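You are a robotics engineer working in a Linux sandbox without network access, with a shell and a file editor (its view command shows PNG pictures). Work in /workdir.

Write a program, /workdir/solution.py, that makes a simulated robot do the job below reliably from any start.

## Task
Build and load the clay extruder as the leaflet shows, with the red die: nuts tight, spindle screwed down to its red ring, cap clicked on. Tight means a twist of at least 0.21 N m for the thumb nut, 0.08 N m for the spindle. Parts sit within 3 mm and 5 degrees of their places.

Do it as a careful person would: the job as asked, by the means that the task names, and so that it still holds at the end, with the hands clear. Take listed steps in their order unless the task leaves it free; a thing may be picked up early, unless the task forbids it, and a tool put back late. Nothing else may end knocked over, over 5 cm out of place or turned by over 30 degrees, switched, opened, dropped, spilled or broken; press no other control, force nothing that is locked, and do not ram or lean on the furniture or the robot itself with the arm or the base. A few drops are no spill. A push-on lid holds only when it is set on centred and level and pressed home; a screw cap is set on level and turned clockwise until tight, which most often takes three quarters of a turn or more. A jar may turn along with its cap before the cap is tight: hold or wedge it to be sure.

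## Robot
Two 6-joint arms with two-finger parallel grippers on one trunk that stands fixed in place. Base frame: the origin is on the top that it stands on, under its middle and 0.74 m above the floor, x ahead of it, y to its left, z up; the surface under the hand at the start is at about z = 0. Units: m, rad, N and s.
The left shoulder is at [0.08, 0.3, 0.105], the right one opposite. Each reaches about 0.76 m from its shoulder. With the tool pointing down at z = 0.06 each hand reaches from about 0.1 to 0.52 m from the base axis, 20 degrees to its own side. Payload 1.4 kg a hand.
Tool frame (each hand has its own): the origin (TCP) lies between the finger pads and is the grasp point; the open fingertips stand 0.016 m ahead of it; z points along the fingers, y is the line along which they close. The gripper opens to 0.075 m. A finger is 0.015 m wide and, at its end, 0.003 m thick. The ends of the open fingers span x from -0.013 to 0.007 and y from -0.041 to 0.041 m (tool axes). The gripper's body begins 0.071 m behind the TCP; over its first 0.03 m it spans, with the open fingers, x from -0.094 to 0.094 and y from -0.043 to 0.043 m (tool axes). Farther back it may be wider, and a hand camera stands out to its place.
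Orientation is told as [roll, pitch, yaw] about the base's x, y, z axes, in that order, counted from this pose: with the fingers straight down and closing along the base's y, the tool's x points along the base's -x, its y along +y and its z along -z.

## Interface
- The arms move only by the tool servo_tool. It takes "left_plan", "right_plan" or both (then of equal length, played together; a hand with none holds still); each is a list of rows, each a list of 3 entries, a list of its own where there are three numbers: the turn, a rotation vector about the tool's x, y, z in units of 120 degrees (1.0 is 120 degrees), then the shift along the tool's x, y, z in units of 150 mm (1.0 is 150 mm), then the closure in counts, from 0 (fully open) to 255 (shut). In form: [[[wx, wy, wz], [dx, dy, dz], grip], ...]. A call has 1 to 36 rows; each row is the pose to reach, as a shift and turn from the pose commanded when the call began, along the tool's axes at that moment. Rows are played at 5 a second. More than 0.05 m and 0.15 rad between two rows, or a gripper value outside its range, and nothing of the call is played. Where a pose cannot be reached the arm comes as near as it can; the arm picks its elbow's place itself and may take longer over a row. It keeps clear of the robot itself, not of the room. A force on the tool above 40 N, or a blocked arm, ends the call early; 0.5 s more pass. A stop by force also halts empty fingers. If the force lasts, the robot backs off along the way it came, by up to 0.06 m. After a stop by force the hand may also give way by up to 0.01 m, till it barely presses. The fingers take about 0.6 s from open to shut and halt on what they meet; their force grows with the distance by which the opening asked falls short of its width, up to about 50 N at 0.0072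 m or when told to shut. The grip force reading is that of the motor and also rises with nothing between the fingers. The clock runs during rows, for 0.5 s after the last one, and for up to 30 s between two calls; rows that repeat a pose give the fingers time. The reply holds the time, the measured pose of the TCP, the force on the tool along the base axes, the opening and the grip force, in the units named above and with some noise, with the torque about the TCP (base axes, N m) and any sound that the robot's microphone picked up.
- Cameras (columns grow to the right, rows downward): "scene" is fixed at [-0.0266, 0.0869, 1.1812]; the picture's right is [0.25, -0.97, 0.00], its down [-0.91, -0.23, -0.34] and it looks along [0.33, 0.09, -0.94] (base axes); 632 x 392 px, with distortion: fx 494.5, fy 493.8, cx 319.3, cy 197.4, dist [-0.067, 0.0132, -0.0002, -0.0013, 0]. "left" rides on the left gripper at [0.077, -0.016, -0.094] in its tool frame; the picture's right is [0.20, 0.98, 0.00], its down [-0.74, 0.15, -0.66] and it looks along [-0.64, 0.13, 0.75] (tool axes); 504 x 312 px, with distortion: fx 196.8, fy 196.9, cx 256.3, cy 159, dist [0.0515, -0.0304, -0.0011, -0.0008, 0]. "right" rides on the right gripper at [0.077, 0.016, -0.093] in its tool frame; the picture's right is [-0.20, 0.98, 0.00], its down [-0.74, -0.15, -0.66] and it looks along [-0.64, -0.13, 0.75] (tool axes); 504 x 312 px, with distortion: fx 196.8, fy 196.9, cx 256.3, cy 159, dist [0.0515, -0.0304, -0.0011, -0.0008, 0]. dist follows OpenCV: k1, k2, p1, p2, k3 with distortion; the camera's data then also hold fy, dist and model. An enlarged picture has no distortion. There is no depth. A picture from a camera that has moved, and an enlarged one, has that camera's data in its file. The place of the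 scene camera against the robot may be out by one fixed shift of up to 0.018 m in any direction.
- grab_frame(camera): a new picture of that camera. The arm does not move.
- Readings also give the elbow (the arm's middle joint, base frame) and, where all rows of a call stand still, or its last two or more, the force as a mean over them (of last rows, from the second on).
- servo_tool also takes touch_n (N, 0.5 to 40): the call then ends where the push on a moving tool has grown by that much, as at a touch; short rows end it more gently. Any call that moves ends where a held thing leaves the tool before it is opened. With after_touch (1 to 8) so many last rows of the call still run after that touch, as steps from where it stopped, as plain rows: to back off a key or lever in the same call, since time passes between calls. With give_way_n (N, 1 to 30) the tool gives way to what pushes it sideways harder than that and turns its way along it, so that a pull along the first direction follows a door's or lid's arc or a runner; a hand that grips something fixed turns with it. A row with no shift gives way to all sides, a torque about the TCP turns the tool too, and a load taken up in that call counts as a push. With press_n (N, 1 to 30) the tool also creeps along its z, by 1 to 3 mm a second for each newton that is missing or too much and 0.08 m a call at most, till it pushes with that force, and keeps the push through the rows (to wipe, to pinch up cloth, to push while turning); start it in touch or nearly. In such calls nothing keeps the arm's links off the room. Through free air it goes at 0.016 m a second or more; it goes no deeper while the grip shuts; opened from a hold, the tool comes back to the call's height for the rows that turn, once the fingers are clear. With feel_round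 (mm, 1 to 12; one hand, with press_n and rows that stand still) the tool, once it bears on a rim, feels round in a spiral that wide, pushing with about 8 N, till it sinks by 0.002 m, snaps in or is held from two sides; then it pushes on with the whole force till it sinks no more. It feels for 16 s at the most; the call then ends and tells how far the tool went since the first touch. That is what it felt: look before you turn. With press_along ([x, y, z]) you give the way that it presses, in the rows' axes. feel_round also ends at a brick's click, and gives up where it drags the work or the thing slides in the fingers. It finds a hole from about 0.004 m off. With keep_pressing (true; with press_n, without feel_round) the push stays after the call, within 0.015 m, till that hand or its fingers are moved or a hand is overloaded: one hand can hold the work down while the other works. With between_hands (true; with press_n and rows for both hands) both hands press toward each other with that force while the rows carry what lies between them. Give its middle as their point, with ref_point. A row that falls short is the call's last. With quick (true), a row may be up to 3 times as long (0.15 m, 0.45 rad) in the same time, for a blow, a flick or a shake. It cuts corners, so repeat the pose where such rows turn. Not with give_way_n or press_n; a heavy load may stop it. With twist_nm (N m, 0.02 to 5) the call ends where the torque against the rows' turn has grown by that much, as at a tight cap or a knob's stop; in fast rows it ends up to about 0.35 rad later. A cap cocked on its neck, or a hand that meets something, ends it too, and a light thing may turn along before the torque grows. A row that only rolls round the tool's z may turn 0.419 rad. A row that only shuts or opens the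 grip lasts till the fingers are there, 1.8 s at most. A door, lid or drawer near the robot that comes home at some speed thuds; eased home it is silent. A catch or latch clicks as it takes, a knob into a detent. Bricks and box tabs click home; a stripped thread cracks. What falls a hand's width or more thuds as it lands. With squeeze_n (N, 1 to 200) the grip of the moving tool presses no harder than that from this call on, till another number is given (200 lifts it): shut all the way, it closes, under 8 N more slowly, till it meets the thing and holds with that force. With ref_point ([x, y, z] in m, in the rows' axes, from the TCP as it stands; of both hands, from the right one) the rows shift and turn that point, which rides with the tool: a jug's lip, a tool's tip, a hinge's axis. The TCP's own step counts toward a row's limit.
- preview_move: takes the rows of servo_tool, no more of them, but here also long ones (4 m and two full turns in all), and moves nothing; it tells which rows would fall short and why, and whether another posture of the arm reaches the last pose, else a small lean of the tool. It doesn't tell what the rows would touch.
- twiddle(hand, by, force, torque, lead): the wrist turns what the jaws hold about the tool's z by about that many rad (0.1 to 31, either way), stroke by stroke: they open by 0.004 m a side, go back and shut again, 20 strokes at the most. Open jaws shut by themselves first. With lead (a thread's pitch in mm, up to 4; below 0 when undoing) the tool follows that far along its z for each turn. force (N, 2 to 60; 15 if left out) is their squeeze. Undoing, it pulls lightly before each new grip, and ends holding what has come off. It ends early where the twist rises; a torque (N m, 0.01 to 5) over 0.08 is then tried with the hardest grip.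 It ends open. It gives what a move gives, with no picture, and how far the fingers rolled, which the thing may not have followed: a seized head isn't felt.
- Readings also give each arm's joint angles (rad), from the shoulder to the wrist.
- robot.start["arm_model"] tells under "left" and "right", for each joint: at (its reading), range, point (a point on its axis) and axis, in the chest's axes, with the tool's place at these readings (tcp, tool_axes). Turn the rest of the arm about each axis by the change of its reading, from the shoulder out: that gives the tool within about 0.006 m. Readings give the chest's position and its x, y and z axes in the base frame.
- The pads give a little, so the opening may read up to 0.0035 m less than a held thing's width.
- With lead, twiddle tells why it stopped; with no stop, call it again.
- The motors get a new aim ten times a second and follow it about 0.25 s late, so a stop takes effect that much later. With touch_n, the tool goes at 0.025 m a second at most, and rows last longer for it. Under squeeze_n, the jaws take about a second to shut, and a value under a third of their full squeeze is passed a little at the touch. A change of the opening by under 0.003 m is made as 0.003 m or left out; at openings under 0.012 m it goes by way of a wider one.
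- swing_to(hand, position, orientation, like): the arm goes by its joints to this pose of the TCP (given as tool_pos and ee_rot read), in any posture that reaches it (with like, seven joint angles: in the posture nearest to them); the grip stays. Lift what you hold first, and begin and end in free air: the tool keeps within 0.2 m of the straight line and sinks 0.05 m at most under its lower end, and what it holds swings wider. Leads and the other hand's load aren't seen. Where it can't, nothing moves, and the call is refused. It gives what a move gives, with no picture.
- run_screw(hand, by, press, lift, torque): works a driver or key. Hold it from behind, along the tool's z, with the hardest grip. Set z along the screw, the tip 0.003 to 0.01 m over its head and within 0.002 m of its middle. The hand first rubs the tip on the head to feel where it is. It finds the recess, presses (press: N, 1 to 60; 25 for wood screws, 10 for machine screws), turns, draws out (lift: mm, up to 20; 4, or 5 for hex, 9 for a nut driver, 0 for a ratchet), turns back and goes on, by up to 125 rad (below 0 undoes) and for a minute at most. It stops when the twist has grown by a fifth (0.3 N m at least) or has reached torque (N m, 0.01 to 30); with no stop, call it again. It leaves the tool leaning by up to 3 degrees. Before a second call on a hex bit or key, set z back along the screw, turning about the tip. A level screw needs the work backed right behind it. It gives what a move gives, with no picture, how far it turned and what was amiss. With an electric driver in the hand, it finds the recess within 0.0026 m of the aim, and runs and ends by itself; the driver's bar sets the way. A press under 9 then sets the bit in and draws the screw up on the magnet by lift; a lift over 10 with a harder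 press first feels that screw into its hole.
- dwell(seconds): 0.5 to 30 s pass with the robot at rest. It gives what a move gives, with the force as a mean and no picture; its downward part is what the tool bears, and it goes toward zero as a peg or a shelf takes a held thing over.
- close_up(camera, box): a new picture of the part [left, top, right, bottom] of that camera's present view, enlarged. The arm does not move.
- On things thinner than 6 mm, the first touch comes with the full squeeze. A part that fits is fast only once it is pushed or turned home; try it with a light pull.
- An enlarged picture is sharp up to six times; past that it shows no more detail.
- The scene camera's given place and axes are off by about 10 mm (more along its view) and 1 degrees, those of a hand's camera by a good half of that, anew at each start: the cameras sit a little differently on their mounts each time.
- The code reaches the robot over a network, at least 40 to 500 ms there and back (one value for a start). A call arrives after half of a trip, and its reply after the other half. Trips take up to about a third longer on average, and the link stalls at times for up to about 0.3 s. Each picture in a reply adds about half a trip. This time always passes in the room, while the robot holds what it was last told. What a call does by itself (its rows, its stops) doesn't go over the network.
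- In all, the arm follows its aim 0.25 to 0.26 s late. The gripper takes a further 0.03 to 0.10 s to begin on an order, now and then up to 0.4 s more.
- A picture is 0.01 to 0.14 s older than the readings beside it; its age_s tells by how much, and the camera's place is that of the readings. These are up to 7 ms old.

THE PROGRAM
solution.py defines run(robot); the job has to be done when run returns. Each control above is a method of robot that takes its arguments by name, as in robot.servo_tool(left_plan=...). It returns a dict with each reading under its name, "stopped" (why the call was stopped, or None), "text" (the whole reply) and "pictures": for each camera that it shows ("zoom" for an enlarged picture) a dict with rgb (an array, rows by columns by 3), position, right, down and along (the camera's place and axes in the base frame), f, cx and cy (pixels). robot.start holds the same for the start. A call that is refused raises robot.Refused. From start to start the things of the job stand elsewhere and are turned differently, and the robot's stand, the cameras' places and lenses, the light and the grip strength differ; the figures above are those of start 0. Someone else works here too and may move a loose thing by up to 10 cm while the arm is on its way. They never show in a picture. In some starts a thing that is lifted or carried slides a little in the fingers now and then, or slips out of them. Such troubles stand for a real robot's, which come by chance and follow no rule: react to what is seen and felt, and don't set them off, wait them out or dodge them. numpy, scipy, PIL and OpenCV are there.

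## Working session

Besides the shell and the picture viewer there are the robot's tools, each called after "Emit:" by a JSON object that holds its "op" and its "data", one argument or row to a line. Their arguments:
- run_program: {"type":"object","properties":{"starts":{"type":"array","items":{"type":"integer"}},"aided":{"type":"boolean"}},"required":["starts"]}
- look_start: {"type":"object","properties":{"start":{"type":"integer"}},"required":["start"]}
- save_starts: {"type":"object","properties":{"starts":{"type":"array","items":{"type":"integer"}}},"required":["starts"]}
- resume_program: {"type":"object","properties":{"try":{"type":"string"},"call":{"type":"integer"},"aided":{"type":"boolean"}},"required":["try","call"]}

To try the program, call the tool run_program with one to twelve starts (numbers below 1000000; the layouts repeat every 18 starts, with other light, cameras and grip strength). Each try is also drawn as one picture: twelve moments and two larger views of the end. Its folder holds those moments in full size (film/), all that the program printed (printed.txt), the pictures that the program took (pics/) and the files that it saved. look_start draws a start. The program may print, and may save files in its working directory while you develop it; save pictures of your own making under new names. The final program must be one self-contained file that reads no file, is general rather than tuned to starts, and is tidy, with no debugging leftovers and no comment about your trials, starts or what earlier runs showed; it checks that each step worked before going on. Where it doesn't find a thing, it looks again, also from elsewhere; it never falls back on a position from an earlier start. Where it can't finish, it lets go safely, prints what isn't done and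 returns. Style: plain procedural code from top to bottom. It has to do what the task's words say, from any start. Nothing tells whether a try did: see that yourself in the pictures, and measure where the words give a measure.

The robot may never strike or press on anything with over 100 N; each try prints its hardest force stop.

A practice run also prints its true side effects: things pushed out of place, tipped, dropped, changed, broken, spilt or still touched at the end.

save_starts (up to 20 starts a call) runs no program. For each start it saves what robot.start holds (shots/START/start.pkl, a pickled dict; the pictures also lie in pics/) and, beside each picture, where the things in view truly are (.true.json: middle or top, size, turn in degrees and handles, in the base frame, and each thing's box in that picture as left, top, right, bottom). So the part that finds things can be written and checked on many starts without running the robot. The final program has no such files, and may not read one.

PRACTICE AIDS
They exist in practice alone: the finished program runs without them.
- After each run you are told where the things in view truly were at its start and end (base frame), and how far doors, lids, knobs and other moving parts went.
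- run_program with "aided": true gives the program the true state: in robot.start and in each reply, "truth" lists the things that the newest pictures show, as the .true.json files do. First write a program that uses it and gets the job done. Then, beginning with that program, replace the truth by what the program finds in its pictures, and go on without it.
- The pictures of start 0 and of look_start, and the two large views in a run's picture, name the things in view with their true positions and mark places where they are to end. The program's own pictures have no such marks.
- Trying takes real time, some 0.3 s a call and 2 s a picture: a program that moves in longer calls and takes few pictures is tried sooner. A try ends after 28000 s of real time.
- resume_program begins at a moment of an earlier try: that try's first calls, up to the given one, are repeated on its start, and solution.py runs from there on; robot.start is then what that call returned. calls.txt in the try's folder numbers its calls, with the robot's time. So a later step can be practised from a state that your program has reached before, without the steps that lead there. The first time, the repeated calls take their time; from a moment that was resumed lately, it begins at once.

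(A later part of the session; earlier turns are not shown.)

```bash
cd /workdir && cat src/1_geometry.py src/2_shapes.py src/3_fit.py
```

```text
"""Builds and loads the clay extruder.

The scene camera finds the parts and the hand camera calibrates the working arm on the stand. Each part is then
measured by its outline, picked, measured again in the hand, set in its place by sight and touch, and checked.
Poses are 4 x 4 matrices in metres; the shapes of things are given in millimetres.
"""
import cv2
import numpy as np
from numpy.linalg import inv as inverse, norm
from scipy.ndimage import gaussian_filter1d
from scipy.optimize import least_squares
from scipy.sparse.csgraph import dijkstra
from scipy.spatial import ConvexHull
from scipy.spatial.transform import Rotation


class Setback(Exception):
    """A step did not work; the text says what was seen or felt."""


# ---------------------------------------------------------------- poses

def shift(x=0., y=0., z=0.):
    pose = np.eye(4)
    pose[:3, 3] = x, y, z
    return pose


def spin(axis, angle):
    """Turns about the x, y or z axis (0, 1, 2) for one angle or an array of them."""
    pose = np.zeros(np.shape(angle) + (4, 4)) + np.eye(4)
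    i, j = (axis + 1) % 3, (axis + 2) % 3
    pose[..., i, i] = pose[..., j, j] = np.cos(angle)
    pose[..., j, i] = np.sin(angle)
    pose[..., i, j] = -np.sin(angle)
    return pose


def frame(position=(0, 0, 0), turn=(0, 0, 0)):
    pose = shift(*position)
    pose[:3, :3] = Rotation.from_rotvec(turn).as_matrix()
    return pose


def rotvec(pose):
    return Rotation.from_matrix(pose[..., :3, :3].reshape(-1, 3, 3)).as_rotvec().reshape(pose.shape[:-2] + (3,))


def apply(pose, points):
    return np.asarray(points, float) @ pose[:3, :3].T + pose[:3, 3]


def nudged(pose, change, pivot):
    """The pose shifted by change[:3] and turned by change[3:] about the pivot."""
    return frame(pivot + change[:3], change[3:]) @ shift(*-pivot) @ pose


def heading(pose):
    return np.arctan2(pose[1, 0], pose[0, 0])


def wrapped(angle, period=2 * np.pi):
    return (angle + period / 2) % period - period / 2
# ---------------------------------------------------------------- shapes

COLOURS = dict(table=(190, 165, 125), red=(182, 74, 58), steel=(150, 146, 140), mirror=(140, 126, 106),
               clay=(125, 116, 104), white=(200, 193, 175), blue=(60, 90, 101), black=(60, 60, 58),
               brass=(150, 112, 33), orange=(215, 125, 55), hole=(70, 60, 48), finger=(50, 48, 45),
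               green=(55, 140, 80), yellow=(215, 180, 50), wood=(175, 135, 85))


def solid(colour, points, radius=0.):
    """A convex solid. For clearances it counts as its bounding box with corners of that radius."""
    points = np.array(points, float) / 1000
    hull, low, high = ConvexHull(points), points.min(0), points.max(0)
    return dict(colour=colour, points=points[hull.vertices], planes=np.unique(hull.equations.round(6), axis=0),
                middle=(low + high) / 2, half=(high - low) / 2, radius=radius / 1000)


def lathe(colour, profile, x=0, y=0, sides=36, phase=0):
    """Solid of revolution from (radius, height) pairs."""
    angles = np.arange(sides) * 2 * np.pi / sides + phase
    return solid(colour, [(x + r * np.cos(a), y + r * np.sin(a), z) for r, z in profile for a in angles], max(profile)[0])


def rod(colour, radius, low, high, x=0, y=0, bevel=0, foot=0):
    return lathe(colour, [(radius - foot, low), (radius, low + foot), (radius, high - bevel), (radius - bevel, high)], x, y)


def disc(colour, radius, height, x=0, y=0, sides=36, phase=0):
    return lathe(colour, [(radius, height - .1), (radius, height + .05)], x, y, sides, phase)


def slab(colour, half_x, half_y, low, high, bevel=0):
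    return solid(colour, [(i * (half_x - cut), j * (half_y - cut), z) for i in (-1, 1) for j in (-1, 1)
                          for cut, z in ((0, low), (0, high - bevel), (bevel, high))])


def die_shape(colour):
    return [rod(colour, 28, 0, 10, bevel=1), rod(colour, 22.5, 10, 16, bevel=1.5)]


def post_shape(y):
    bolts = [disc('steel', 6.6, 11.7, x, y * 1.332, 6, np.pi / 6) for x in (-42, 42)]
    return [rod('blue', 11, 5.5, 39.5, 0, y), rod('mirror', 7.5, 50.3, 166.7, 0, y), disc('steel', 7.5, 166.7, 0, y),
            rod('steel', 4, 166.7, 196.7, 0, y, bevel=1.3), *bolts]


POST = .056
SHAPES = {
    'stand': [slab('blue', 55, 88, 0, 5.5), slab('blue', 37.8, 71.8, 39.5, 50.3)] + post_shape(56) + post_shape(-56),
    'die': die_shape('red'),
    'barrel': [rod('table', 28.5, 0, 84.9), disc('steel', 28.5, 85), disc('hole', 23.5, 85.05)],
    'tipped barrel': [rod('steel', 28.5, 0, 85), disc('mirror', 28.5, 0), disc('mirror', 28.5, 85.05),
                      disc('steel', 23.8, -.1), disc('steel', 23.8, 85.15)],
    'slug': [rod('clay', 21, 0, 30, bevel=3, foot=3)],
    'piston': [rod('white', 22.6, 0, 18), rod('steel', 11, 18, 36, bevel=1.5)],
    'crosshead': [slab('blue', 73, 16, 0, 14, bevel=1), disc('hole', 6.2, 14)] + [disc('hole', 4.7, 14, x) for x in (-56, 56)],
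    'nut': [rod('brass', 14.7, 4.5, 16), rod('brass', 8.5, 0, 4.5)],
    'spindle': [rod('steel', 6, 18, 58), rod('steel', 6, -1, 14, foot=1.5), rod('red', 6.1, 14, 18), rod('steel', 14, 58, 72),
                rod('steel', 6, 72, 91), rod('steel', 4, 91, 101, bevel=1)],
    'handle': [rod('black', 14, 0, 18), slab('black', 52, 5.8, 2.3, 16),
               rod('black', 9.9, 0, 18, -52, bevel=2, foot=2), rod('black', 9.9, 0, 18, 52, bevel=2, foot=2)],
    'cap': [rod('orange', 11, 0, 17, bevel=2.5)],
    'green die': die_shape('green'),
    'yellow die': die_shape('yellow'),
    'block': [slab('wood', 35, 35, 0, 34), disc('hole', 6.5, 34)],
    'bag': [slab('clay', 70, 120, 0, 85, bevel=10)],
    'leaflet': [slab('white', 4, 215, 0, 325)]}
MAST = [rod('black', 58, 0, 50), rod('black', 36, 0, 900)]
FOOT = [rod('black', 48, -105, 45), rod('black', 68, -105, 18), slab('black', 43, 113, -105, -44)]
LINKS = ([rod('black', 30, -20, 290)], [solid('black', [(x, y, z) for x in (-20, 270) for y in (-28, 28) for z in (30, 90)])],
         [rod('black', 36, -140, 25)])  # upper arm, forearm and wrist
FINGER = [(16, -6, 6, 2.5), (-11, -28, 6, 7), (-50, -60, 5, 25), (-70, -90, 5, 25)]  # z, x from, x to, thickness
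# A part that has fallen on its side counts as a kind of its own until it is stood up again.
TIPPED = {'tipped ' + kind: kind for kind in ('barrel', 'slug', 'piston', 'nut', 'cap')}
SHAPES = {**{tipped: SHAPES[kind] for tipped, kind in TIPPED.items()}, **SHAPES}
LYING = {kind: shift(z=height / 1000) @ spin(1, np.radians(tilt)) @ shift(z=-middle / 1000)
         for kind, height, tilt, middle in (
             ('spindle', 12.5, 82, 50.5), ('tipped barrel', 28.5, 90, 42.5), ('tipped slug', 21, 90, 15),
             ('tipped piston', 22.6, 90, 18), ('tipped nut', 14.7, 90, 8), ('tipped cap', 11, 90, 8.5))}
SYMMETRY = dict(dict.fromkeys(LYING, 2 * np.pi), stand=np.pi, crosshead=np.pi, handle=np.pi, block=np.pi / 2, bag=np.pi)


def upright(kind):
    return TIPPED.get(kind, kind)


def corners(shape):
    return np.vstack([part['points'] for part in shape])


def middle_of(thing):
    points = corners(SHAPES[thing['kind']])
    return apply(thing['pose'], (points.min(0) + points.max(0)) / 2)


def height_of(kind):
    return corners(SHAPES[kind])[:, 2].max()


def hand_shape(gap):
    body = solid('finger', [(x, y, z) for x in (-94, 8) for y in (-55, 55) for z in (-101, -70)])
    return [body] + [solid('finger', [(x, side * (500 * gap + y), z) for z, low, high, thick in section for x in (low, high)
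                                      for y in (.3, thick)]) for side in (-1, 1) for section in (FINGER[:2], FINGER[1:])]
# ---------------------------------------------------------------- fitting outlines to pictures

def tint(rgb):
    """Two chroma channels and a weak lightness channel; their differences do not depend on the light."""
    return np.log(np.asarray(rgb, np.float32) + 10) @ np.array([[1, 0, .1], [-1, -1, .1], [0, 1, .1]], np.float32)


TINTS = {name: tint(rgb) for name, rgb in COLOURS.items()}


def axes_of(picture):
    pose = shift(*picture['position'])
    pose[:3, :3] = Rotation.from_matrix(np.array([picture[axis] for axis in ('right', 'down', 'along')]).T).as_matrix()
    return pose


def make_view(picture, pose):
    smooth = cv2.GaussianBlur(np.asarray(picture['rgb'], np.float32), (0, 0), 1.)
    return dict(smooth=smooth, tint=tint(smooth), pose=pose, f=picture['f'], centre=np.array([picture['cx'], picture['cy']]),
                size=np.array(smooth.shape[1::-1]))


def pixels(view, points):
    local = apply(inverse(view['pose']), points)
    return view['centre'] + view['f'] * local[..., :2] / np.maximum(local[..., 2:], 1e-3)


def rays(view, pixel):
    flat = (np.asarray(pixel, float) - view['centre']) / view['f']
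    return np.concatenate([flat, np.ones_like(flat[..., :1])], -1) @ view['pose'][:3, :3].T


def first_hit(view, pixel, bodies):
    """Depth and colour name of what the bodies (solids, pose) show at these pixels."""
    depth = np.full(len(pixel), np.inf)
    colour = np.full(len(pixel), 'table', dtype=object)
    way = rays(view, pixel)
    for solids, pose in bodies:
        eye, local = apply(inverse(pose), view['pose'][:3, 3]), way @ pose[:3, :3]
        for part in solids:
            slope = local @ part['planes'][:, :3].T
            reach = -(part['planes'] @ np.append(eye, 1)) / np.where(slope == 0, 1e-12, slope)
            enter = np.where(slope < 0, reach, 0).max(1)
            hit = (enter < np.where(slope >= 0, reach, np.inf).min(1)) & (enter < depth)
            depth[hit], colour[hit] = enter[hit], part['colour']
    return depth, colour


def outline(view, solids, pose, others, spacing=4):
    """Visible outline points of a body, their normals in the picture and the step of tint across them."""
    points, normals, own = [], [], []
    for part in solids:
        if apply(inverse(view['pose']) @ pose, part['points'])[:, 2].min() < .01:
            continue
        flat = pixels(view, apply(pose, part['points']))
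        loop = cv2.convexHull(flat.astype(np.float32), returnPoints=False)[:, 0]
        sides = flat[np.roll(loop, -1)] - flat[loop]
        ends = np.cumsum(norm(sides, axis=1))
        at = np.arange(spacing / 2, ends[-1], spacing)
        i = np.searchsorted(ends, at)
        length = norm(sides[i], axis=1)
        share = ((ends[i] - at) / length)[:, None]
        points.append(share * part['points'][loop[i]] + (1 - share) * part['points'][np.roll(loop, -1)[i]])
        normals.append(sides[i][:, ::-1] * [1, -1] / length[:, None])
        own += [part['colour']] * len(i)
    if not own:
        return np.zeros((0, 3)), np.zeros((0, 2)), np.zeros((0, 3))
    points, normals, own = np.vstack(points), np.vstack(normals), np.array(own, dtype=object)
    flat = pixels(view, apply(pose, points))
    keep = ((flat > 6) & (flat < view['size'] - 7)).all(1)
    points, normals, own, flat = points[keep], normals[keep], own[keep], flat[keep]
    bodies = [(solids, pose)] + list(others)
    depth, inner = first_hit(view, flat - .3 * normals, bodies)
    _, outer = first_hit(view, flat + .3 * normals, bodies)
    _, deeper = first_hit(view, flat - 3 * normals, bodies)
    _, farther = first_hit(view, flat + 3 * normals, bodies)
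    step = np.array([TINTS[a] - TINTS[b] for a, b in zip(inner, outer)]).reshape(-1, 3)
    keep = (inner == own) & (inner == deeper) & (outer == farther) & (norm(step, axis=1) > .13)
    keep &= depth > apply(inverse(view['pose']) @ pose, points)[:, 2] - .006
    return points[keep], normals[keep], step[keep]


def sample(image, pixel):
    pixel = pixel.astype(np.float32)
    return cv2.remap(image, pixel[..., 0], pixel[..., 1], cv2.INTER_LINEAR, borderMode=cv2.BORDER_REPLICATE)


def likeness(view, seen, step):
    """How well the seen steps of tint match the expected ones, 0 to 1. A lenient view gives some credit to any edge."""
    size = norm(step, axis=-1)
    along = (seen * step).sum(-1) / size
    across = np.sqrt(np.maximum((seen ** 2).sum(-1) - along ** 2, 0))
    return np.clip((along - .6 * across) / (.6 * size), view.get('lenient', 0) * np.minimum(norm(seen, axis=-1) / .15, 1), 1)


def best_shift(view, flat, normals, step, reach):
    """The shift in the picture that lays an outline best on the edges there."""
    pick = slice(None, None, max(1, len(flat) // 120))
    flat, normals, step = flat[pick], normals[pick], step[pick]
    axis = np.linspace(-reach, reach, 2 * int(min(reach / 2, 25)) + 1)
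    shifts = np.stack(np.meshgrid(axis, axis), -1).reshape(-1, 1, 2)
    gap = max(3, 1.2 * (axis[1] - axis[0]))
    seen = sample(view['tint'], flat - gap * normals + shifts) - sample(view['tint'], flat + gap * normals + shifts)
    score = likeness(view, seen, step).mean(1) - .03 * (shifts[:, 0] ** 2).sum(1) / reach ** 2
    return shifts[score.argmax(), 0], score.max()


def edges_near(view, flat, normals, step, reach):
    """Offsets along the normals to the edges within reach, and their likeness to the expected edge."""
    offsets = np.arange(-reach - 4, reach + 5)
    line = flat[:, None] + offsets[:, None] * normals[:, None]
    colours, tints = sample(view['smooth'], line), sample(view['tint'], line)
    slope = norm(colours[:, 2:] - colours[:, :-2], axis=-1)
    before, here, after = slope[:, 2:-4], slope[:, 3:-3], slope[:, 4:-2]
    peak = (here > before) & (here >= after) & (here > 3)
    fine = .5 * (before - after) / np.minimum(before - 2 * here + after, -1e-6)
    seen = (tints[:, :-8] + tints[:, 2:-6] - tints[:, 6:-2] - tints[:, 8:]) / 2
    return offsets[4:-4] + np.clip(fine, -.5, .5), likeness(view, seen, step[:, None]) * peak


def fit(view, solids, guess, spread, others=(), search=0., pivot=None):
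    """Pose of a body from its outline. spread: prior errors (3 shifts, 3 turns) or their covariance."""
    pivot = apply(guess, corners(solids).mean(0)) if pivot is None else pivot
    prior = inverse(np.diag(np.square(spread)) if np.ndim(spread) == 1 else spread)
    change, found = np.zeros(6), dict(pose=guess, score=0., count=0, weight=prior)
    distance = apply(inverse(view['pose']), pivot)[2]
    stages = [(14, (8, 6, 4, 3)), (6, (3, 2, 1.5)), (4, (1.5, 1.2, 1.2))]
    for stage, (reach, widths) in enumerate(stages):
        pose = nudged(guess, change, pivot)
        points, normals, step = outline(view, solids, pose, others)
        if len(points) < 12:
            return found
        flat = pixels(view, apply(pose, points))
        if stage == 0 and search:
            flat = flat + best_shift(view, flat, normals, step, max(6, search * view['f'] / abs(distance)))[0]
        offsets, match = edges_near(view, flat, normals, step, reach)
        rows = np.arange(len(points))
        now = np.zeros(len(points))
        for width in widths:
            vote = match * np.exp(-.5 * ((offsets - now[:, None]) / width) ** 2)
            best = vote.argmax(1)
            weight = vote[rows, best] * (match[rows, best] > .15) / (2.5 * width ** 2)
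            for _ in range(2):
                moved = [pixels(view, apply(nudged(guess, change + d, pivot), points)) for d in np.eye(7, 6, -1) * 1e-5]
                along = ((np.array(moved) - flat) * normals).sum(-1)
                slope = (along[1:] - along[0]).T / 1e-5
                total = slope.T @ (weight[:, None] * slope) + prior
                update = np.linalg.solve(total, slope.T @ (weight * (offsets[rows, best] - along[0])) - prior @ change)
                change = change + update
                now = along[0] + slope @ update
    miss = offsets[rows, best] - now
    good = (match[rows, best] > .25) & (abs(miss) < 1.5)
    return dict(pose=nudged(guess, change, pivot), score=good.mean(), count=good.sum(), weight=total, change=change,
                points=points, normals=normals, good=good, seen=flat + offsets[rows, best][:, None] * normals, miss=miss)
```

```bash
cd /workdir && cat src/4_arm.py src/5_motion.py
```

```text
# ---------------------------------------------------------------- the arm's kinematics and errors

LOW = np.array([-2.5, -1.536, .58, -1.536, -1.536, -2.059])
HIGH = np.array([2.5, 2.059, 3.054, 1.536, 1.536, 2.059])
UPPER_ARM, FOREARM, WRIST, HAND = .264, (.245, 0, .06), .074, (-.044, 0, -.1663)
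DOWNWARD = np.diag([-1., 1, -1, 1])
LEFT_CAMERA = dict(position=(.077, -.016, -.093), right=(.2032, .9791, .0009), down=(-.7384, .1539, -.6566),
                   along=(-.643, .1328, .7542))
# What the readings do not show, as (typical value, spread); the calibration estimates it.
ERRORS = dict(offset=([0] * 6, [.002] + [.04] * 5), mount=([0] * 6, [.008, .008, .012] + [.008] * 3),
              base=([0, 0, -.003, 0, -.015, 0], [1e-5, 1e-5, .004, .005, .006, 1e-5]),
              sag=([.001, .002, .007, .014], [.001, .001, .003, .006]), slack=([.003] * 4, [.002] * 4),
              play=([0] * 6, [.002, 1e-5, 1e-5, 1e-5, .001, .001]), stand=([0] * 3, [.05, .05, .1]))


def links(joints):
    """Frames of the upper arm, the forearm, the wrist and the tool, from the arm's foot."""
    q = np.moveaxis(np.asarray(joints), -1, 0)
    upper = spin(2, q[0]) @ shift(.02) @ spin(1, q[1])
    fore = upper @ shift(z=UPPER_ARM) @ spin(1, q[2] - np.pi / 2)
    wrist = fore @ shift(*FOREARM) @ spin(1, q[3] - np.pi / 2)
    return upper, fore, wrist, wrist @ shift(z=-WRIST) @ spin(0, q[4]) @ spin(2, q[5]) @ shift(*HAND) @ DOWNWARD


def foot_of(hand):
    return shift(.06, .3 if hand == 'left' else -.3, .105)


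def base_of(arm):
    return arm['foot'] @ frame(*np.split(arm['errors']['base'], 2))


def tool_at(arm, joints):
    return base_of(arm) @ links(joints)[3]


def solve_links(tool):
    """Joint angles for one tool pose from the arm's foot, or an array of them; NaN where the arm is too short."""
    hand = tool @ DOWNWARD @ inverse(shift(*HAND))
    x, y, z = np.moveaxis(hand[..., :3, 3], -1, 0)
    yaw = np.arctan2(y, x)
    local = spin(2, -yaw) @ hand
    pitch = np.arctan2(local[..., 0, 2], local[..., 2, 2])
    out, up = np.hypot(x, y) - .02 + WRIST * np.sin(pitch), z + WRIST * np.cos(pitch)
    fore = norm(FOREARM)
    cosine = (out ** 2 + up ** 2 - UPPER_ARM ** 2 - fore ** 2) / (2 * UPPER_ARM * fore)
    bend = np.arccos(np.where(abs(cosine) < 1, cosine, np.nan))
    shoulder = np.arctan2(out, up) - np.arctan2(fore * np.sin(bend), UPPER_ARM + fore * cosine)
    elbow = bend + np.arctan2(FOREARM[2], FOREARM[0])
    return np.stack([yaw, shoulder, elbow, wrapped(pitch + np.pi - shoulder - elbow),
                     -np.arcsin(np.clip(local[..., 1, 2], -1, 1)), np.arctan2(local[..., 1, 0], local[..., 1, 1])], -1)


def joints_for(arm, tool):
    return solve_links(inverse(base_of(arm)) @ tool)


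def jacobian(joints):
    """Shift and turn of the TCP, in base axes, for each radian of each joint."""
    tools = links(joints + np.eye(7, 6, -1) * 1e-6)[3]
    return np.c_[tools[1:, :3, 3] - tools[0, :3, 3], rotvec(tools[1:] @ inverse(tools[0]))].T / 1e-6


def burden(joints):
    """The torques of the arm's own weight on its joints."""
    upper, fore, wrist, tool = links(joints)
    outward = spin(2, np.asarray(joints)[..., 0])[..., :3, 0]
    mass = (tool @ [-.04, 0, -.11, 1])[..., :3]
    points = upper[..., :3, 3], fore[..., :3, 3], wrist[..., :3, 3], mass
    shoulder, elbow, pitch, hand = [(point * outward).sum(-1) for point in points]
    sideways = (np.cross(mass - (wrist @ [0, 0, -WRIST, 1])[..., :3], [0, 0, -1]) * wrist[..., :3, 0]).sum(-1)
    return 9.8 * np.stack([0 * hand, 1.2 * elbow + .9 * (pitch + hand) - 3 * shoulder, .9 * (pitch + hand - 2 * elbow),
                           .9 * (hand - pitch), .7 * sideways, 0 * hand], -1)


def bending(arm, joints):
    """How far the true joints lie from the motors: fixed offsets, and sag and slack under the arm's weight."""
    torque, errors = burden(joints), arm['errors']
    return errors['offset'] + torque * np.pad(errors['sag'], 1) + np.tanh(torque / .05) * np.pad(errors['slack'], 1)


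def true_joints(arm, motor_angles, way):
    return motor_angles + bending(arm, motor_angles) + arm['errors']['play'] * way


def motors_for(arm, joints):
    return joints - bending(arm, joints - arm['errors']['offset'])


def limits(arm):
    """The least and the greatest joint angles; the shoulder stays short of the mast, behind which the hand would be trapped."""
    low, high = LOW + arm['errors']['offset'], HIGH + arm['errors']['offset']
    low[0], high[0] = (-1.7, high[0]) if arm['hand'] == 'left' else (low[0], 1.7)
    return low, high


def leeway(arm, joints):
    """Distance to the nearest joint limit, negative where the joints cannot be reached."""
    low, high = limits(arm)
    return np.nan_to_num(np.minimum(joints - low, high - joints).min(-1), nan=-1.)


def mount_of(arm):
    mount = axes_of(LEFT_CAMERA)
    if arm['hand'] == 'right':
        mount = np.diag([1, -1, 1, 1]) @ mount @ np.diag([-1, 1, 1, 1])
    return mount @ frame(*np.split(arm['errors']['mount'], 2))


def reading(arm, name):
    return np.array(arm['reply'][arm['hand'] + '_' + name])


def motors(arm):
    """The motors' angles; they follow from the tool's reading more finely than they are read themselves."""
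    q, side = reading(arm, 'joint angles'), np.sign(arm['foot'][1, 3])
    coarse = np.array([-side * q[0], q[1], q[3], q[4], side * (q[5] - np.pi / 2), side * q[6]])
    tool = frame(reading(arm, 'tool_pos'), Rotation.from_euler('xyz', reading(arm, 'ee_rot')).as_rotvec()) @ DOWNWARD
    fine = solve_links(inverse(arm['foot']) @ tool)
    return fine if abs(fine - coarse).max() < .006 else coarse


def joints_now(arm):
    return true_joints(arm, motors(arm), arm['way'])


def tool_now(arm):
    return tool_at(arm, joints_now(arm))
# ---------------------------------------------------------------- moving the soft joints

STICTION = np.array([8, 7, 10, 15, 17, 17]) / 1000  # how far a joint trails its aim, and more for each N m of burden
RUBBING = np.array([0, 2, 1.6, 5, 25, 0]) / 1000
DROOP = np.array([0, .1, .5, 1, 10, 0]) / 1000
STIFFNESS = np.array([80, 80, 70, 11, 9, 8])
WEIGHTS = dict(die=.3, barrel=1.85, slug=.7, piston=.8, crosshead=1.6, nut=.5, spindle=1., handle=.3, cap=.05)


def new_arm(robot, hand):
    arm = dict(robot=robot, hand=hand, foot=foot_of(hand), reply=robot.start, grip=0,
               way=np.zeros(6), errors={name: np.array(value, float) for name, (value, _) in ERRORS.items()},
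               lenses=robot.start['pictures'], scene=axes_of(robot.start['pictures']['scene']), things=[], doubted=[],
               fallen={}, bare=np.zeros((0, 3)), held=None, thread=None, stiction=STICTION, heard='', barred=[],
               missed=[], changed=np.zeros(GRID.shape[:2], bool), dice=np.random.default_rng(0))
    anchor(arm)
    return arm


def call(arm, control, **arguments):
    """Uses one of the robot's controls, keeps its readings and sounds, and notes which way each motor last turned."""
    before = motors(arm)
    try:
        arm['reply'] = getattr(arm['robot'], control)(**arguments)
    except arm['robot'].Refused as refusal:
        raise Setback(f'a move was refused ({refusal})')
    arm['heard'] += str(arm['reply'].get('heard', ''))
    arm['way'] = np.clip(arm['way'] + (motors(arm) - before) / .002, -1, 1)
    return arm['reply']


def anchor(arm):
    """Makes the commanded pose known by commanding the place where the arm stands; if refused, after the next move."""
    arm['aim'] = np.clip(motors(arm), LOW + .01, HIGH - .01)
    tool = arm['foot'] @ links(arm['aim'])[3]
    angles = Rotation.from_matrix((tool @ DOWNWARD)[:3, :3]).as_euler('xyz')
    try:
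        call(arm, 'swing_to', hand=arm['hand'], position=tool[:3, 3].tolist(), orientation=angles.tolist())
        arm['anchored'] = True
    except Setback:
        arm['anchored'] = False


def divide(start, goal, step=.04, turn=.12):
    """Evenly spaced joint rows from start to goal with no more than this shift and turn of the tool in each."""
    ends = links(np.linspace(start, goal, 21))[3]
    moves = inverse(ends[:-1]) @ ends[1:]
    count = 20 * max(norm(moves[:, :3, 3], axis=1).max() / step, norm(rotvec(moves), axis=1).max() / turn)
    return list(np.linspace(start, goal, int(count) + 2)[1:])


def play(arm, aims, **options):
    """Plays rows of motor angles. Returns why the arm stopped early, or None."""
    aims = list(np.clip(aims, LOW + .002, HIGH - .002))
    aims = [row for a, b in zip([arm['aim']] + aims, aims) for row in divide(a, b, .049, .148)]
    for first in range(0, len(aims), 36):
        batch = aims[first:first + 36]
        moves = inverse(links(arm['aim'])[3]) @ links(batch)[3]
        rows = [[(rotvec(move) / np.radians(120)).tolist(), (move[:3, 3] / .15).tolist(), arm['grip']] for move in moves]
        reply = call(arm, 'servo_tool', **{arm['hand'] + '_plan': rows}, **options)
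        arm['aim'] = batch[-1]
        stopped = reply['stopped'] or ('out of reach' if 'out of reach' in reply['text'] else None)
        if stopped == 'out of reach':
            failed = min(norm(np.array(batch) - motors(arm), axis=1).argmin() + 2, len(batch) - 1)
            arm['barred'].append(true_joints(arm, batch[failed], 0))
        if stopped:
            anchor(arm)
            return stopped
    if not arm['anchored']:
        anchor(arm)
    return None


def strain(arm, joints, push, twist):
    """How far the motors must aim beyond the joints to bear the held part, push it down and twist it clockwise."""
    if not arm['held']:
        return np.zeros(6)
    force = np.array([0, 0, WEIGHTS[upright(arm['held']['kind'])] - push])
    lever = links(joints)[3][:3, :3] @ middle_of(arm['held'])
    return jacobian(joints).T @ np.r_[force, np.cross(lever, force) - [0, 0, twist]] / STIFFNESS


def follow(arm, path, push=0., twist=0., **options):
    """Moves the motors along a path, leading each joint by its friction so that it arrives, and learns that friction."""
    path = np.array([motors(arm)] + list(path))
    steps, whole, torques = np.diff(path, axis=0), path[-1] - path[0], burden(path[1:])
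    ways = np.where(abs(steps) > .002, np.sign(steps), np.sign(whole) * (abs(whole) > .0015))
    plain = np.array([row + strain(arm, row, push, twist) for row in path[1:]]) - DROOP * torques
    aims = list(plain + ways * (arm['stiction'] + RUBBING * abs(torques)))
    stopped = play(arm, aims + [aims[-1]] * 2 + [plain[-1]], **options)
    if not (stopped or push or twist):
        short = np.clip((path[-1] - motors(arm)) * ways[-1], -.01, .01) * (whole * ways[-1] > .04)
        arm['stiction'] = np.clip(arm['stiction'] + .15 * short, STICTION / 3, STICTION * 2)
    return stopped


def between(start, goal, step=.01):
    """Tool poses along the straight line from start to goal."""
    turn = rotvec(inverse(start) @ goal)
    count = int(max(norm(goal[:3, 3] - start[:3, 3]) / step, norm(turn) / .1)) + 1
    shares = np.linspace(0, 1, count + 1)[1:]
    return np.array([shift(*(goal - start)[:3, 3] * share) @ start @ frame(turn=turn * share) for share in shares])


def aims_for(arm, tools):
    joints = joints_for(arm, np.array(tools))
    if leeway(arm, joints).min() < -.02:
        raise Setback('a pose is out of reach')
    return motors_for(arm, joints)


def glide(arm, goal, step=.01, **options):
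    """Moves the tool in a straight line."""
    return follow(arm, aims_for(arm, between(tool_now(arm), goal, step)), **options)


def settle(arm, goal, tolerance=.0007, tries=7):
    """Repeats a move until the fingertips stand at the goal, to twice the tolerance in height."""
    for _ in range(tries):
        tool = tool_now(arm)
        if norm((tool - goal)[:3] @ [0, 0, .016, 1] * [1, 1, .5]) < tolerance and norm(rotvec(inverse(goal) @ tool)) < .012:
            break
        follow(arm, aims_for(arm, [goal]))


def set_gap(arm, gap, **options):
    """Opens or shuts the fingers. Returns the gap that they reach."""
    arm['grip'] = int(np.clip(round(255 * (1 - gap / .075)), 0, 255))
    play(arm, [arm['aim']] * 3, **options)
    return reading(arm, 'finger_gap')
```

```bash
cd /workdir && cat src/6_find.py
```

```text
# ---------------------------------------------------------------- finding things on the table

COUNTS = {'stand': 1, 'leaflet': 1, 'die': 1, 'green die': 1, 'yellow die': 1, 'cap': 1, 'nut': 2, 'crosshead': 1, 'handle': 1,
          'block': 1, 'bag': 1, 'barrel': 1, 'piston': 1, 'slug': 2, 'spindle': 1}
BULKY = ('leaflet', 'bag')
# Further slides and turns from which a fit starts: long sides fit anywhere along them, and a lying part hardly shows its way.
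SLIDES = dict.fromkeys(('crosshead', 'handle'), [(slide, 0) for slide in (-.01, .01, -.02, .02, -.03, .03)])
TURNS = dict(dict.fromkeys(TIPPED, [(0, turn) for turn in (-.4, .4, -.8, .8, -1.2, 1.2, 1.6, np.pi)]), spindle=[(0, np.pi)])
SEEN = .22  # the least quality of a measurement that counts
CELL = .0025
GRID = np.stack(np.meshgrid(np.arange(-.06, .8, CELL), np.arange(-1, 1, CELL), indexing='ij'), -1)


def cells_of(places):
    """The grid's indices at these places."""
    return tuple(np.moveaxis(np.clip(((places - GRID[0, 0]) / CELL).astype(int), 0, np.array(GRID.shape[:2]) - 1), -1, 0))


def camera_pose(arm, camera):
    return arm['scene'] if camera == 'scene' else tool_now(arm) @ mount_of(arm)


def look(arm, camera, points=None, margin=0.):
    """An enlarged view of these points and a margin in metres round them, or the whole view. None if out of sight."""
    lens, pose = arm['lenses'][camera], camera_pose(arm, camera)
    size = np.array(np.shape(lens['rgb'])[1::-1])
    middle, half = size / 2, size / 2
    if points is not None:
        local = apply(inverse(pose), points)
        if local[:, 2].min() < .01:
            return None
        flat = np.clip(local[:, :2] / local[:, 2:], -1.4, 1.4)
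        radial = np.polyval([*lens.get('dist', [0, 0])[1::-1], 1], (flat ** 2).sum(1, keepdims=True))
        flat = flat * radial * lens['f'] + [lens['cx'], lens['cy']]
        middle = (flat.min(0) + flat.max(0)) / 2
        if (middle < 0).any() or (middle > size).any():
            return None
        half = size / 2 * np.clip(((np.ptp(flat, axis=0) + 2 * margin * lens['f'] / local[:, 2].mean()) / size).max(), 1 / 6, 1)
        middle = np.clip(middle, half, size - half)
    box = np.r_[middle - half, middle + half].round().astype(int).tolist()
    return make_view(arm['robot'].close_up(camera=camera, box=box)['pictures']['zoom'], pose)


def likelihood(tints, colour):
    """How much these tints, counted from the table's, speak for a colour, 0 to 1."""
    table = np.exp(-.5 * ((tints / [.05, .06, .12]) ** 2).sum(-1))
    if colour == 'table':
        return table / (table + .1)
    expected = TINTS[colour] - TINTS['table']
    chroma, lightness = .04 + .17 * norm(expected[:2]), .15 if colour in ('steel', 'mirror', 'brass') else .075
    own = np.exp(-.5 * (((tints - expected) / [chroma, chroma, lightness]) ** 2).sum(-1))
    return own / (own + table + .1)


def table_tint(tints):
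    """The table's tint in this light, from tints of which many are the table's."""
    strange = norm((tints - TINTS['table']) * [1, 1, .3], axis=1)
    return np.median(tints[strange <= np.median(strange)], 0)


def on_grid(view, image, height):
    """An image of this view laid on the grid at this height, and the cells that it reaches."""
    flat = pixels(view, np.dstack([GRID, np.full(GRID.shape[:2], height)]))
    return sample(image, np.clip(flat, -1, 9999)), ((flat > 0) & (flat < view['size'] - 1)).all(-1)


def changed_cells(first, view):
    """The cells near which the scene camera's view differs from its first one."""
    difference = view['tint'] - first['tint']
    difference, seen = on_grid(view, cv2.blur(norm(difference - np.median(difference, (0, 1)), axis=-1), (5, 5)), .015)
    return cv2.dilate(np.uint8(seen & (difference > .06)), np.ones((9, 9))) > 0


def plan_view(view, height):
    """The view's tints laid on the grid at this height, counted from the table's; far off where nothing is seen."""
    tints, seen = on_grid(view, view['tint'], height)
    table = seen & (abs(GRID - [.3, 0]) < [.25, .85]).all(-1)
    return np.where(seen[..., None], tints - table_tint(tints[table]) if table.any() else 9, 9)


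def footprint(kind, pose):
    """The colours that a thing shows from above, cell by cell, and the height at which it shows most."""
    reach = int(norm(apply(pose, corners(SHAPES[kind]))[:, :2], axis=1).max() / CELL) + 6
    cells = np.stack(np.meshgrid(*[np.arange(-reach, reach + 1)] * 2, indexing='ij'), -1)
    above = dict(pose=shift(z=10) @ spin(0, np.pi), f=10 / CELL, centre=np.zeros(2))
    depth, colour = first_hit(above, cells.reshape(-1, 2) * [1, -1], [(SHAPES[kind], pose)])
    return colour.reshape(cells.shape[:2]), 10 - np.median(depth[np.isfinite(depth)])


def candidates(view, kind, count, allowed, ground):
    """The likeliest poses of a kind of thing in the allowed cells: by its colours from above, with table or ground round it."""
    lying = LYING.get(kind, np.eye(4))
    colours, height = footprint(kind, lying)
    tints = plan_view(view, height)
    body = (colours != 'table').astype(np.uint8)
    masks = {name: colours == name for name in set(colours.ravel()) if (colours == name).sum() > 8}
    masks['table'] = cv2.dilate(body, np.ones((11, 11))) - cv2.dilate(body, np.ones((5, 5)))
    chances = {name: np.float32(likelihood(tints, name)) for name in masks}
    chances['table'] = np.maximum(chances['table'], ground * (1 - np.max(list(chances.values()), 0)))
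    yaws, scores = np.arange(0, SYMMETRY.get(kind, .1), np.radians(10)), []
    for yaw in yaws:
        turn = cv2.getRotationMatrix2D((len(body) // 2,) * 2, np.degrees(yaw), 1)
        sums = {name: cv2.filter2D(chances[name], -1, cv2.warpAffine(np.float32(mask), turn, body.shape),
                                   borderType=cv2.BORDER_CONSTANT) for name, mask in masks.items()}
        scores.append(sums.pop('table') / masks['table'].sum() * sum(sums.values()) / body.sum())
    best, found = np.max(scores, 0) * allowed, []
    while len(found) < count and best.max() > .12:
        cell = np.unravel_index(best.argmax(), best.shape)
        found.append(shift(*GRID[cell]) @ spin(2, yaws[np.argmax([score[cell] for score in scores])]) @ lying)
        best[norm(GRID - GRID[cell], axis=-1) < .025] = 0
    return found


def agreement(view, solids, pose, others=()):
    """How well a body's colours at this pose match the view, 0 to 1; NaN if it is mostly hidden."""
    flat = pixels(view, apply(pose, corners(solids)))
    room = .3 * np.ptp(flat, axis=0).max()
    low, high = np.maximum(flat.min(0) - room, 0), np.minimum(flat.max(0) + room, view['size'] - 1)
    spots = np.stack(np.meshgrid(*np.linspace(low, high, 40).T), -1).reshape(-1, 2)
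    (depth, colour), (hiding, _) = first_hit(view, spots, [(solids, pose)]), first_hit(view, spots, others)
    own, table = (colour != 'table') & (depth < hiding), np.isinf(depth) & np.isinf(hiding)
    inside = ((flat > 0) & (flat < view['size'])).all(1).mean()
    if (depth < hiding).sum() * inside < .45 * np.isfinite(depth).sum() or min(own.sum(), table.sum()) < 10:
        return np.nan
    tints = sample(view['tint'], spots[None])[0]
    tints = tints - table_tint(tints[table])
    return sum(likelihood(tints[own & (colour == name)], name).sum() for name in set(colour[own])) / own.sum()


def bodies(things, but=None):
    return [(SHAPES[thing['kind']], thing['pose']) for thing in things if thing is not but]


def in_view(arm, camera, but=None):
    """The bodies that may hide a thing from this camera or stand behind it."""
    known = bodies([thing for thing in arm['things'] if thing['kind'] not in BULKY], but)
    if camera != 'scene':
        return known + [(hand_shape(reading(arm, 'finger_gap')), tool_now(arm))]
    for side in [dict(arm, hand=hand, foot=foot_of(hand)) for hand in ('left', 'right')]:
        known += zip([*LINKS, hand_shape(reading(side, 'finger_gap'))], side['foot'] @ np.array(links(motors(side))))
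    return known


def slot_along_y(view, pose):
    """The die's pose, turned so that its y axis runs along the oval slot, whose rim shows as an edge."""
    angles, shifts = np.arange(40) * np.pi / 20, np.arange(-3, 4) * .0004
    rims = [((.0043 + out) * np.cos(a), (.0136 + out) * np.sin(a), .016) for out in (-.0004, .0004) for a in angles]
    places, yaws, scores = np.array([pose @ shift(x, y) for x in shifts for y in shifts]), np.radians(np.arange(-90, 90)), []
    for yaw in yaws:
        inside, outside = np.split(np.log(sample(view['smooth'], pixels(view, placed(places @ spin(2, yaw), rims))) + 10), 2, 1)
        scores.append(np.minimum(norm(inside - outside, axis=-1), .25).mean(1).max())
    return pose @ spin(2, yaws[gaussian_filter1d(scores, 1.5, mode='wrap').argmax()])


def on_table(view, kind, pose, low=0., high=0.):
    """The pose made level and moved along the line of sight until the thing rests on a top between these heights."""
    lying, eye = LYING.get(kind, np.eye(4)), view['pose'][:3, 3]
    foot = pose @ inverse(lying)
    place = eye + (foot[:3, 3] - eye) * (eye[2] - np.clip(foot[2, 3], low, high)) / (eye[2] - foot[2, 3])
    return shift(*place) @ spin(2, heading(foot)) @ lying


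def measure(arm, camera, kind, guess, doubt, listed=None, give=0.):
    """Fits a thing within doubt of the guess. Returns its pose and the quality: 0 to 1, or NaN if it is hidden.

    It is taken to rest on the table, whose height may be out by the give, unless it has fallen against another thing
    and fits clearly better raised or tilted.
    """
    shape, others, thing = SHAPES[kind], in_view(arm, camera, listed), dict(kind=kind, pose=guess)
    view = look(arm, camera, apply(guess, corners(shape)), doubt + .008)
    if view is None:
        return guess, np.nan
    fallen = upright(kind) in arm['fallen']
    mirroring = kind == 'tipped barrel'  # its flank takes on the colours round it, so any edge counts, but most must fit
    view['lenient'] = float(mirroring)

    def fitted(start, height, tilt):
        spread = [doubt + .002, doubt + .002, height, tilt, tilt, .15 if kind in SYMMETRY else 1e-3]
        found = fit(view, shape, start, spread, others, search=doubt)
        found = fit(view, shape, found['pose'], spread, others, search=.003)
        if listed or kind == 'bag' or fallen and arm['changed'][cells_of(middle_of(thing)[:2])]:
            found = fit(dict(view, lenient=.6), shape, found['pose'], spread, others)
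        score = found['score'] ** (1 + mirroring) * min(1, found['count'] / 25)
        return found['pose'], score * agreement(view, shape, found['pose'], others)

    fits, further = [], SLIDES.get(kind, []) + TURNS.get(kind, []) * (doubt >= .01)
    for slide, turn in [(0, 0)] + [(0, -.1), (0, .1)] * (kind in SYMMETRY) + further:
        start = nudged(on_table(view, kind, guess, -give, give) @ shift(slide), np.r_[0, 0, 0, 0, 0, turn], middle_of(thing))
        pose, quality = fitted(start, .015 if camera == 'scene' else .004, .01)
        fits.append((on_table(view, kind, pose, -give, give), quality))
        if not quality < .55:
            break
    neighbours = [other for other in arm['things'] if other is not listed]
    if fallen and (covered([thing]) & covered(neighbours)).any():
        for start in [guess] + [on_table(view, kind, guess, top, top) for top in (.006, .016, .033, .05)]:
            pose, quality = fitted(start, .008, .2)
            if apply(pose, corners(shape))[:, 2].min() > -.004 and quality > SEEN + .15:
                fits.append((pose, quality - .15))
    pose, quality = max(fits, key=lambda found: np.nan_to_num(found[1], nan=SEEN))
    return slot_along_y(view, pose) if kind == 'die' else pose, quality


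def covered(things):
    """The cells of the grid that these things cover."""
    taken = np.zeros(GRID.shape[:2], np.uint8)
    for solids, pose in bodies(things):
        cells = (apply(pose, corners(solids))[:, :2] - GRID[0, 0]) / CELL
        cv2.fillConvexPoly(taken, cv2.convexHull(np.int32(cells[:, ::-1])), 1)
    return taken > 0


def within_reach(arm, kind):
    """The cells, beside the robot's feet and mast, that are near enough to the shoulder on the stand's side to matter."""
    sides = [np.sign(thing['pose'][1, 3]) for thing in arm['things'] if thing['kind'] == 'stand'] or [-1, 1]
    near = np.min([norm(GRID - [.06, .3 * side], axis=-1) for side in sides], 0) < (.76 if kind in BULKY else .66)
    return near & (abs(abs(GRID) - [.06, .3]) > [.04, .1]).any(-1) & (norm(GRID, axis=-1) > .055)


def find_leaflet(view, allowed):
    """Finds the leaning leaflet by its foot: an edge as long as its width, with white behind it and none before."""
    white = np.float32(likelihood(plan_view(view, 0), 'white') > .4)
    cells, yaws, scores = np.mgrid[-120:121, -120:121] * CELL, np.radians(np.arange(-30, 31, 2)), []
    for yaw in yaws:
        behind, along = np.tensordot(spin(2, -yaw)[:2, :2], cells, 1)
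        edge = np.sign(behind) * (abs(behind) < .02) * np.where(abs(along) < .212, 1, -(abs(along) < .29).astype(int))
        face = (abs(behind - .11) < .03) & (abs(along) < .12)
        template = np.float32(edge * CELL ** 2 / (.02 * .424) + .5 * face / face.sum())
        scores.append(cv2.filter2D(white, -1, template) * allowed * (abs(GRID[..., 0] - .5) < .2))
    turn, *cell = np.unravel_index(np.argmax(scores), np.shape(scores))
    pose = shift(*GRID[tuple(cell)]) @ spin(2, yaws[turn]) @ spin(1, np.radians(35))
    return [dict(kind='leaflet', pose=pose)] if np.max(scores) > .9 else []


def bare_table(arm, view):
    """Points of the table that this view shows with nothing near them but the parts, which are kept track of."""
    parts = cv2.dilate(np.uint8(covered([thing for thing in arm['things'] if thing['kind'] in GRIPS])), np.ones((17, 17)))
    bare = cv2.blur(np.float32(parts | (likelihood(plan_view(view, 0), 'table') > .5)), (28, 28))[::8, ::8] > .93
    return np.c_[GRID[::8, ::8][bare], np.zeros(bare.sum())]


def missing(arm):
    kinds = [upright(thing['kind']) for thing in arm['things']]
    return {kind: count - kinds.count(kind) for kind, count in COUNTS.items() if kinds.count(kind) < count}


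def list_found(arm, thing):
    """Lists a thing in place of a doubted one. If it lies where that was missed, it is only hard to see there."""
    kind = upright(thing['kind'])
    arm['things'].append(thing)
    away = [norm((other['pose'] - thing['pose'])[:2, 3]) if upright(other['kind']) == kind else np.inf
            for other in arm['doubted']]
    thing['faint'] = min(away, default=np.inf) < .012
    arm['doubted'] = [other for other, distance in zip(arm['doubted'], away)
                      if np.isinf(distance) or (kind in missing(arm) and distance > .03)]


def pick_out(arm, camera, view, kind, count):
    """Lists up to so many things of a kind that this view shows.

    A fallen one may lie on its side or on another thing. It is less likely where nothing is known to have changed, and
    where the fingers have found nothing.
    """
    cover, likely, found = covered(arm['things']), np.ones(GRID.shape[:2]), []
    ways = [(kind, ~cover, False)]
    if kind in arm['fallen']:
        likely[~arm['changed']] = arm['fallen'][kind]
        for place in arm['missed']:
            likely[norm(GRID - place, axis=-1) < .02] *= .65
        ways += [(tipped, ~cover, False) for tipped in TIPPED if upright(tipped) == kind] + [(kind, cover, cover)]
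    for way, cells, ground in ways:
        fits = []
        for guess in candidates(view, way, count + 3, likely * (cells & within_reach(arm, kind)), ground):
            fits.append(measure(arm, camera, way, guess, .03 if way in ('stand', 'bag', 'tipped barrel') else .01))
            if sum(quality > .45 for _, quality in fits) >= count:
                break
        fits = [(pose, quality * likely[cells_of(middle_of(dict(kind=way, pose=pose))[:2])]) for pose, quality in fits]
        found += [(quality - .1 * (way in TIPPED), dict(kind=way, pose=pose)) for pose, quality in fits if quality > SEEN]
    for _, thing in sorted(found, key=lambda item: -item[0]):
        apart = all(distance_to(solids, pose, middle_of(thing)) > .003 for solids, pose in bodies(arm['things']))
        if apart and kind in missing(arm):
            list_found(arm, thing)


def scan(arm, camera):
    """Adds to the list of things those that are missing from it and that this camera shows now."""
    view = look(arm, camera)
    if camera == 'scene':
        arm['changed'] = arm['changed'] | changed_cells(arm.setdefault('first view', view), view)
    for kind, count in missing(arm).items():
        if kind != 'leaflet':
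            pick_out(arm, camera, view, kind, count)
        elif camera == 'scene':
            arm['things'] += find_leaflet(view, within_reach(arm, kind))
    if camera == 'scene':
        arm['bare'] = np.vstack([arm['bare'], bare_table(arm, view)])
```

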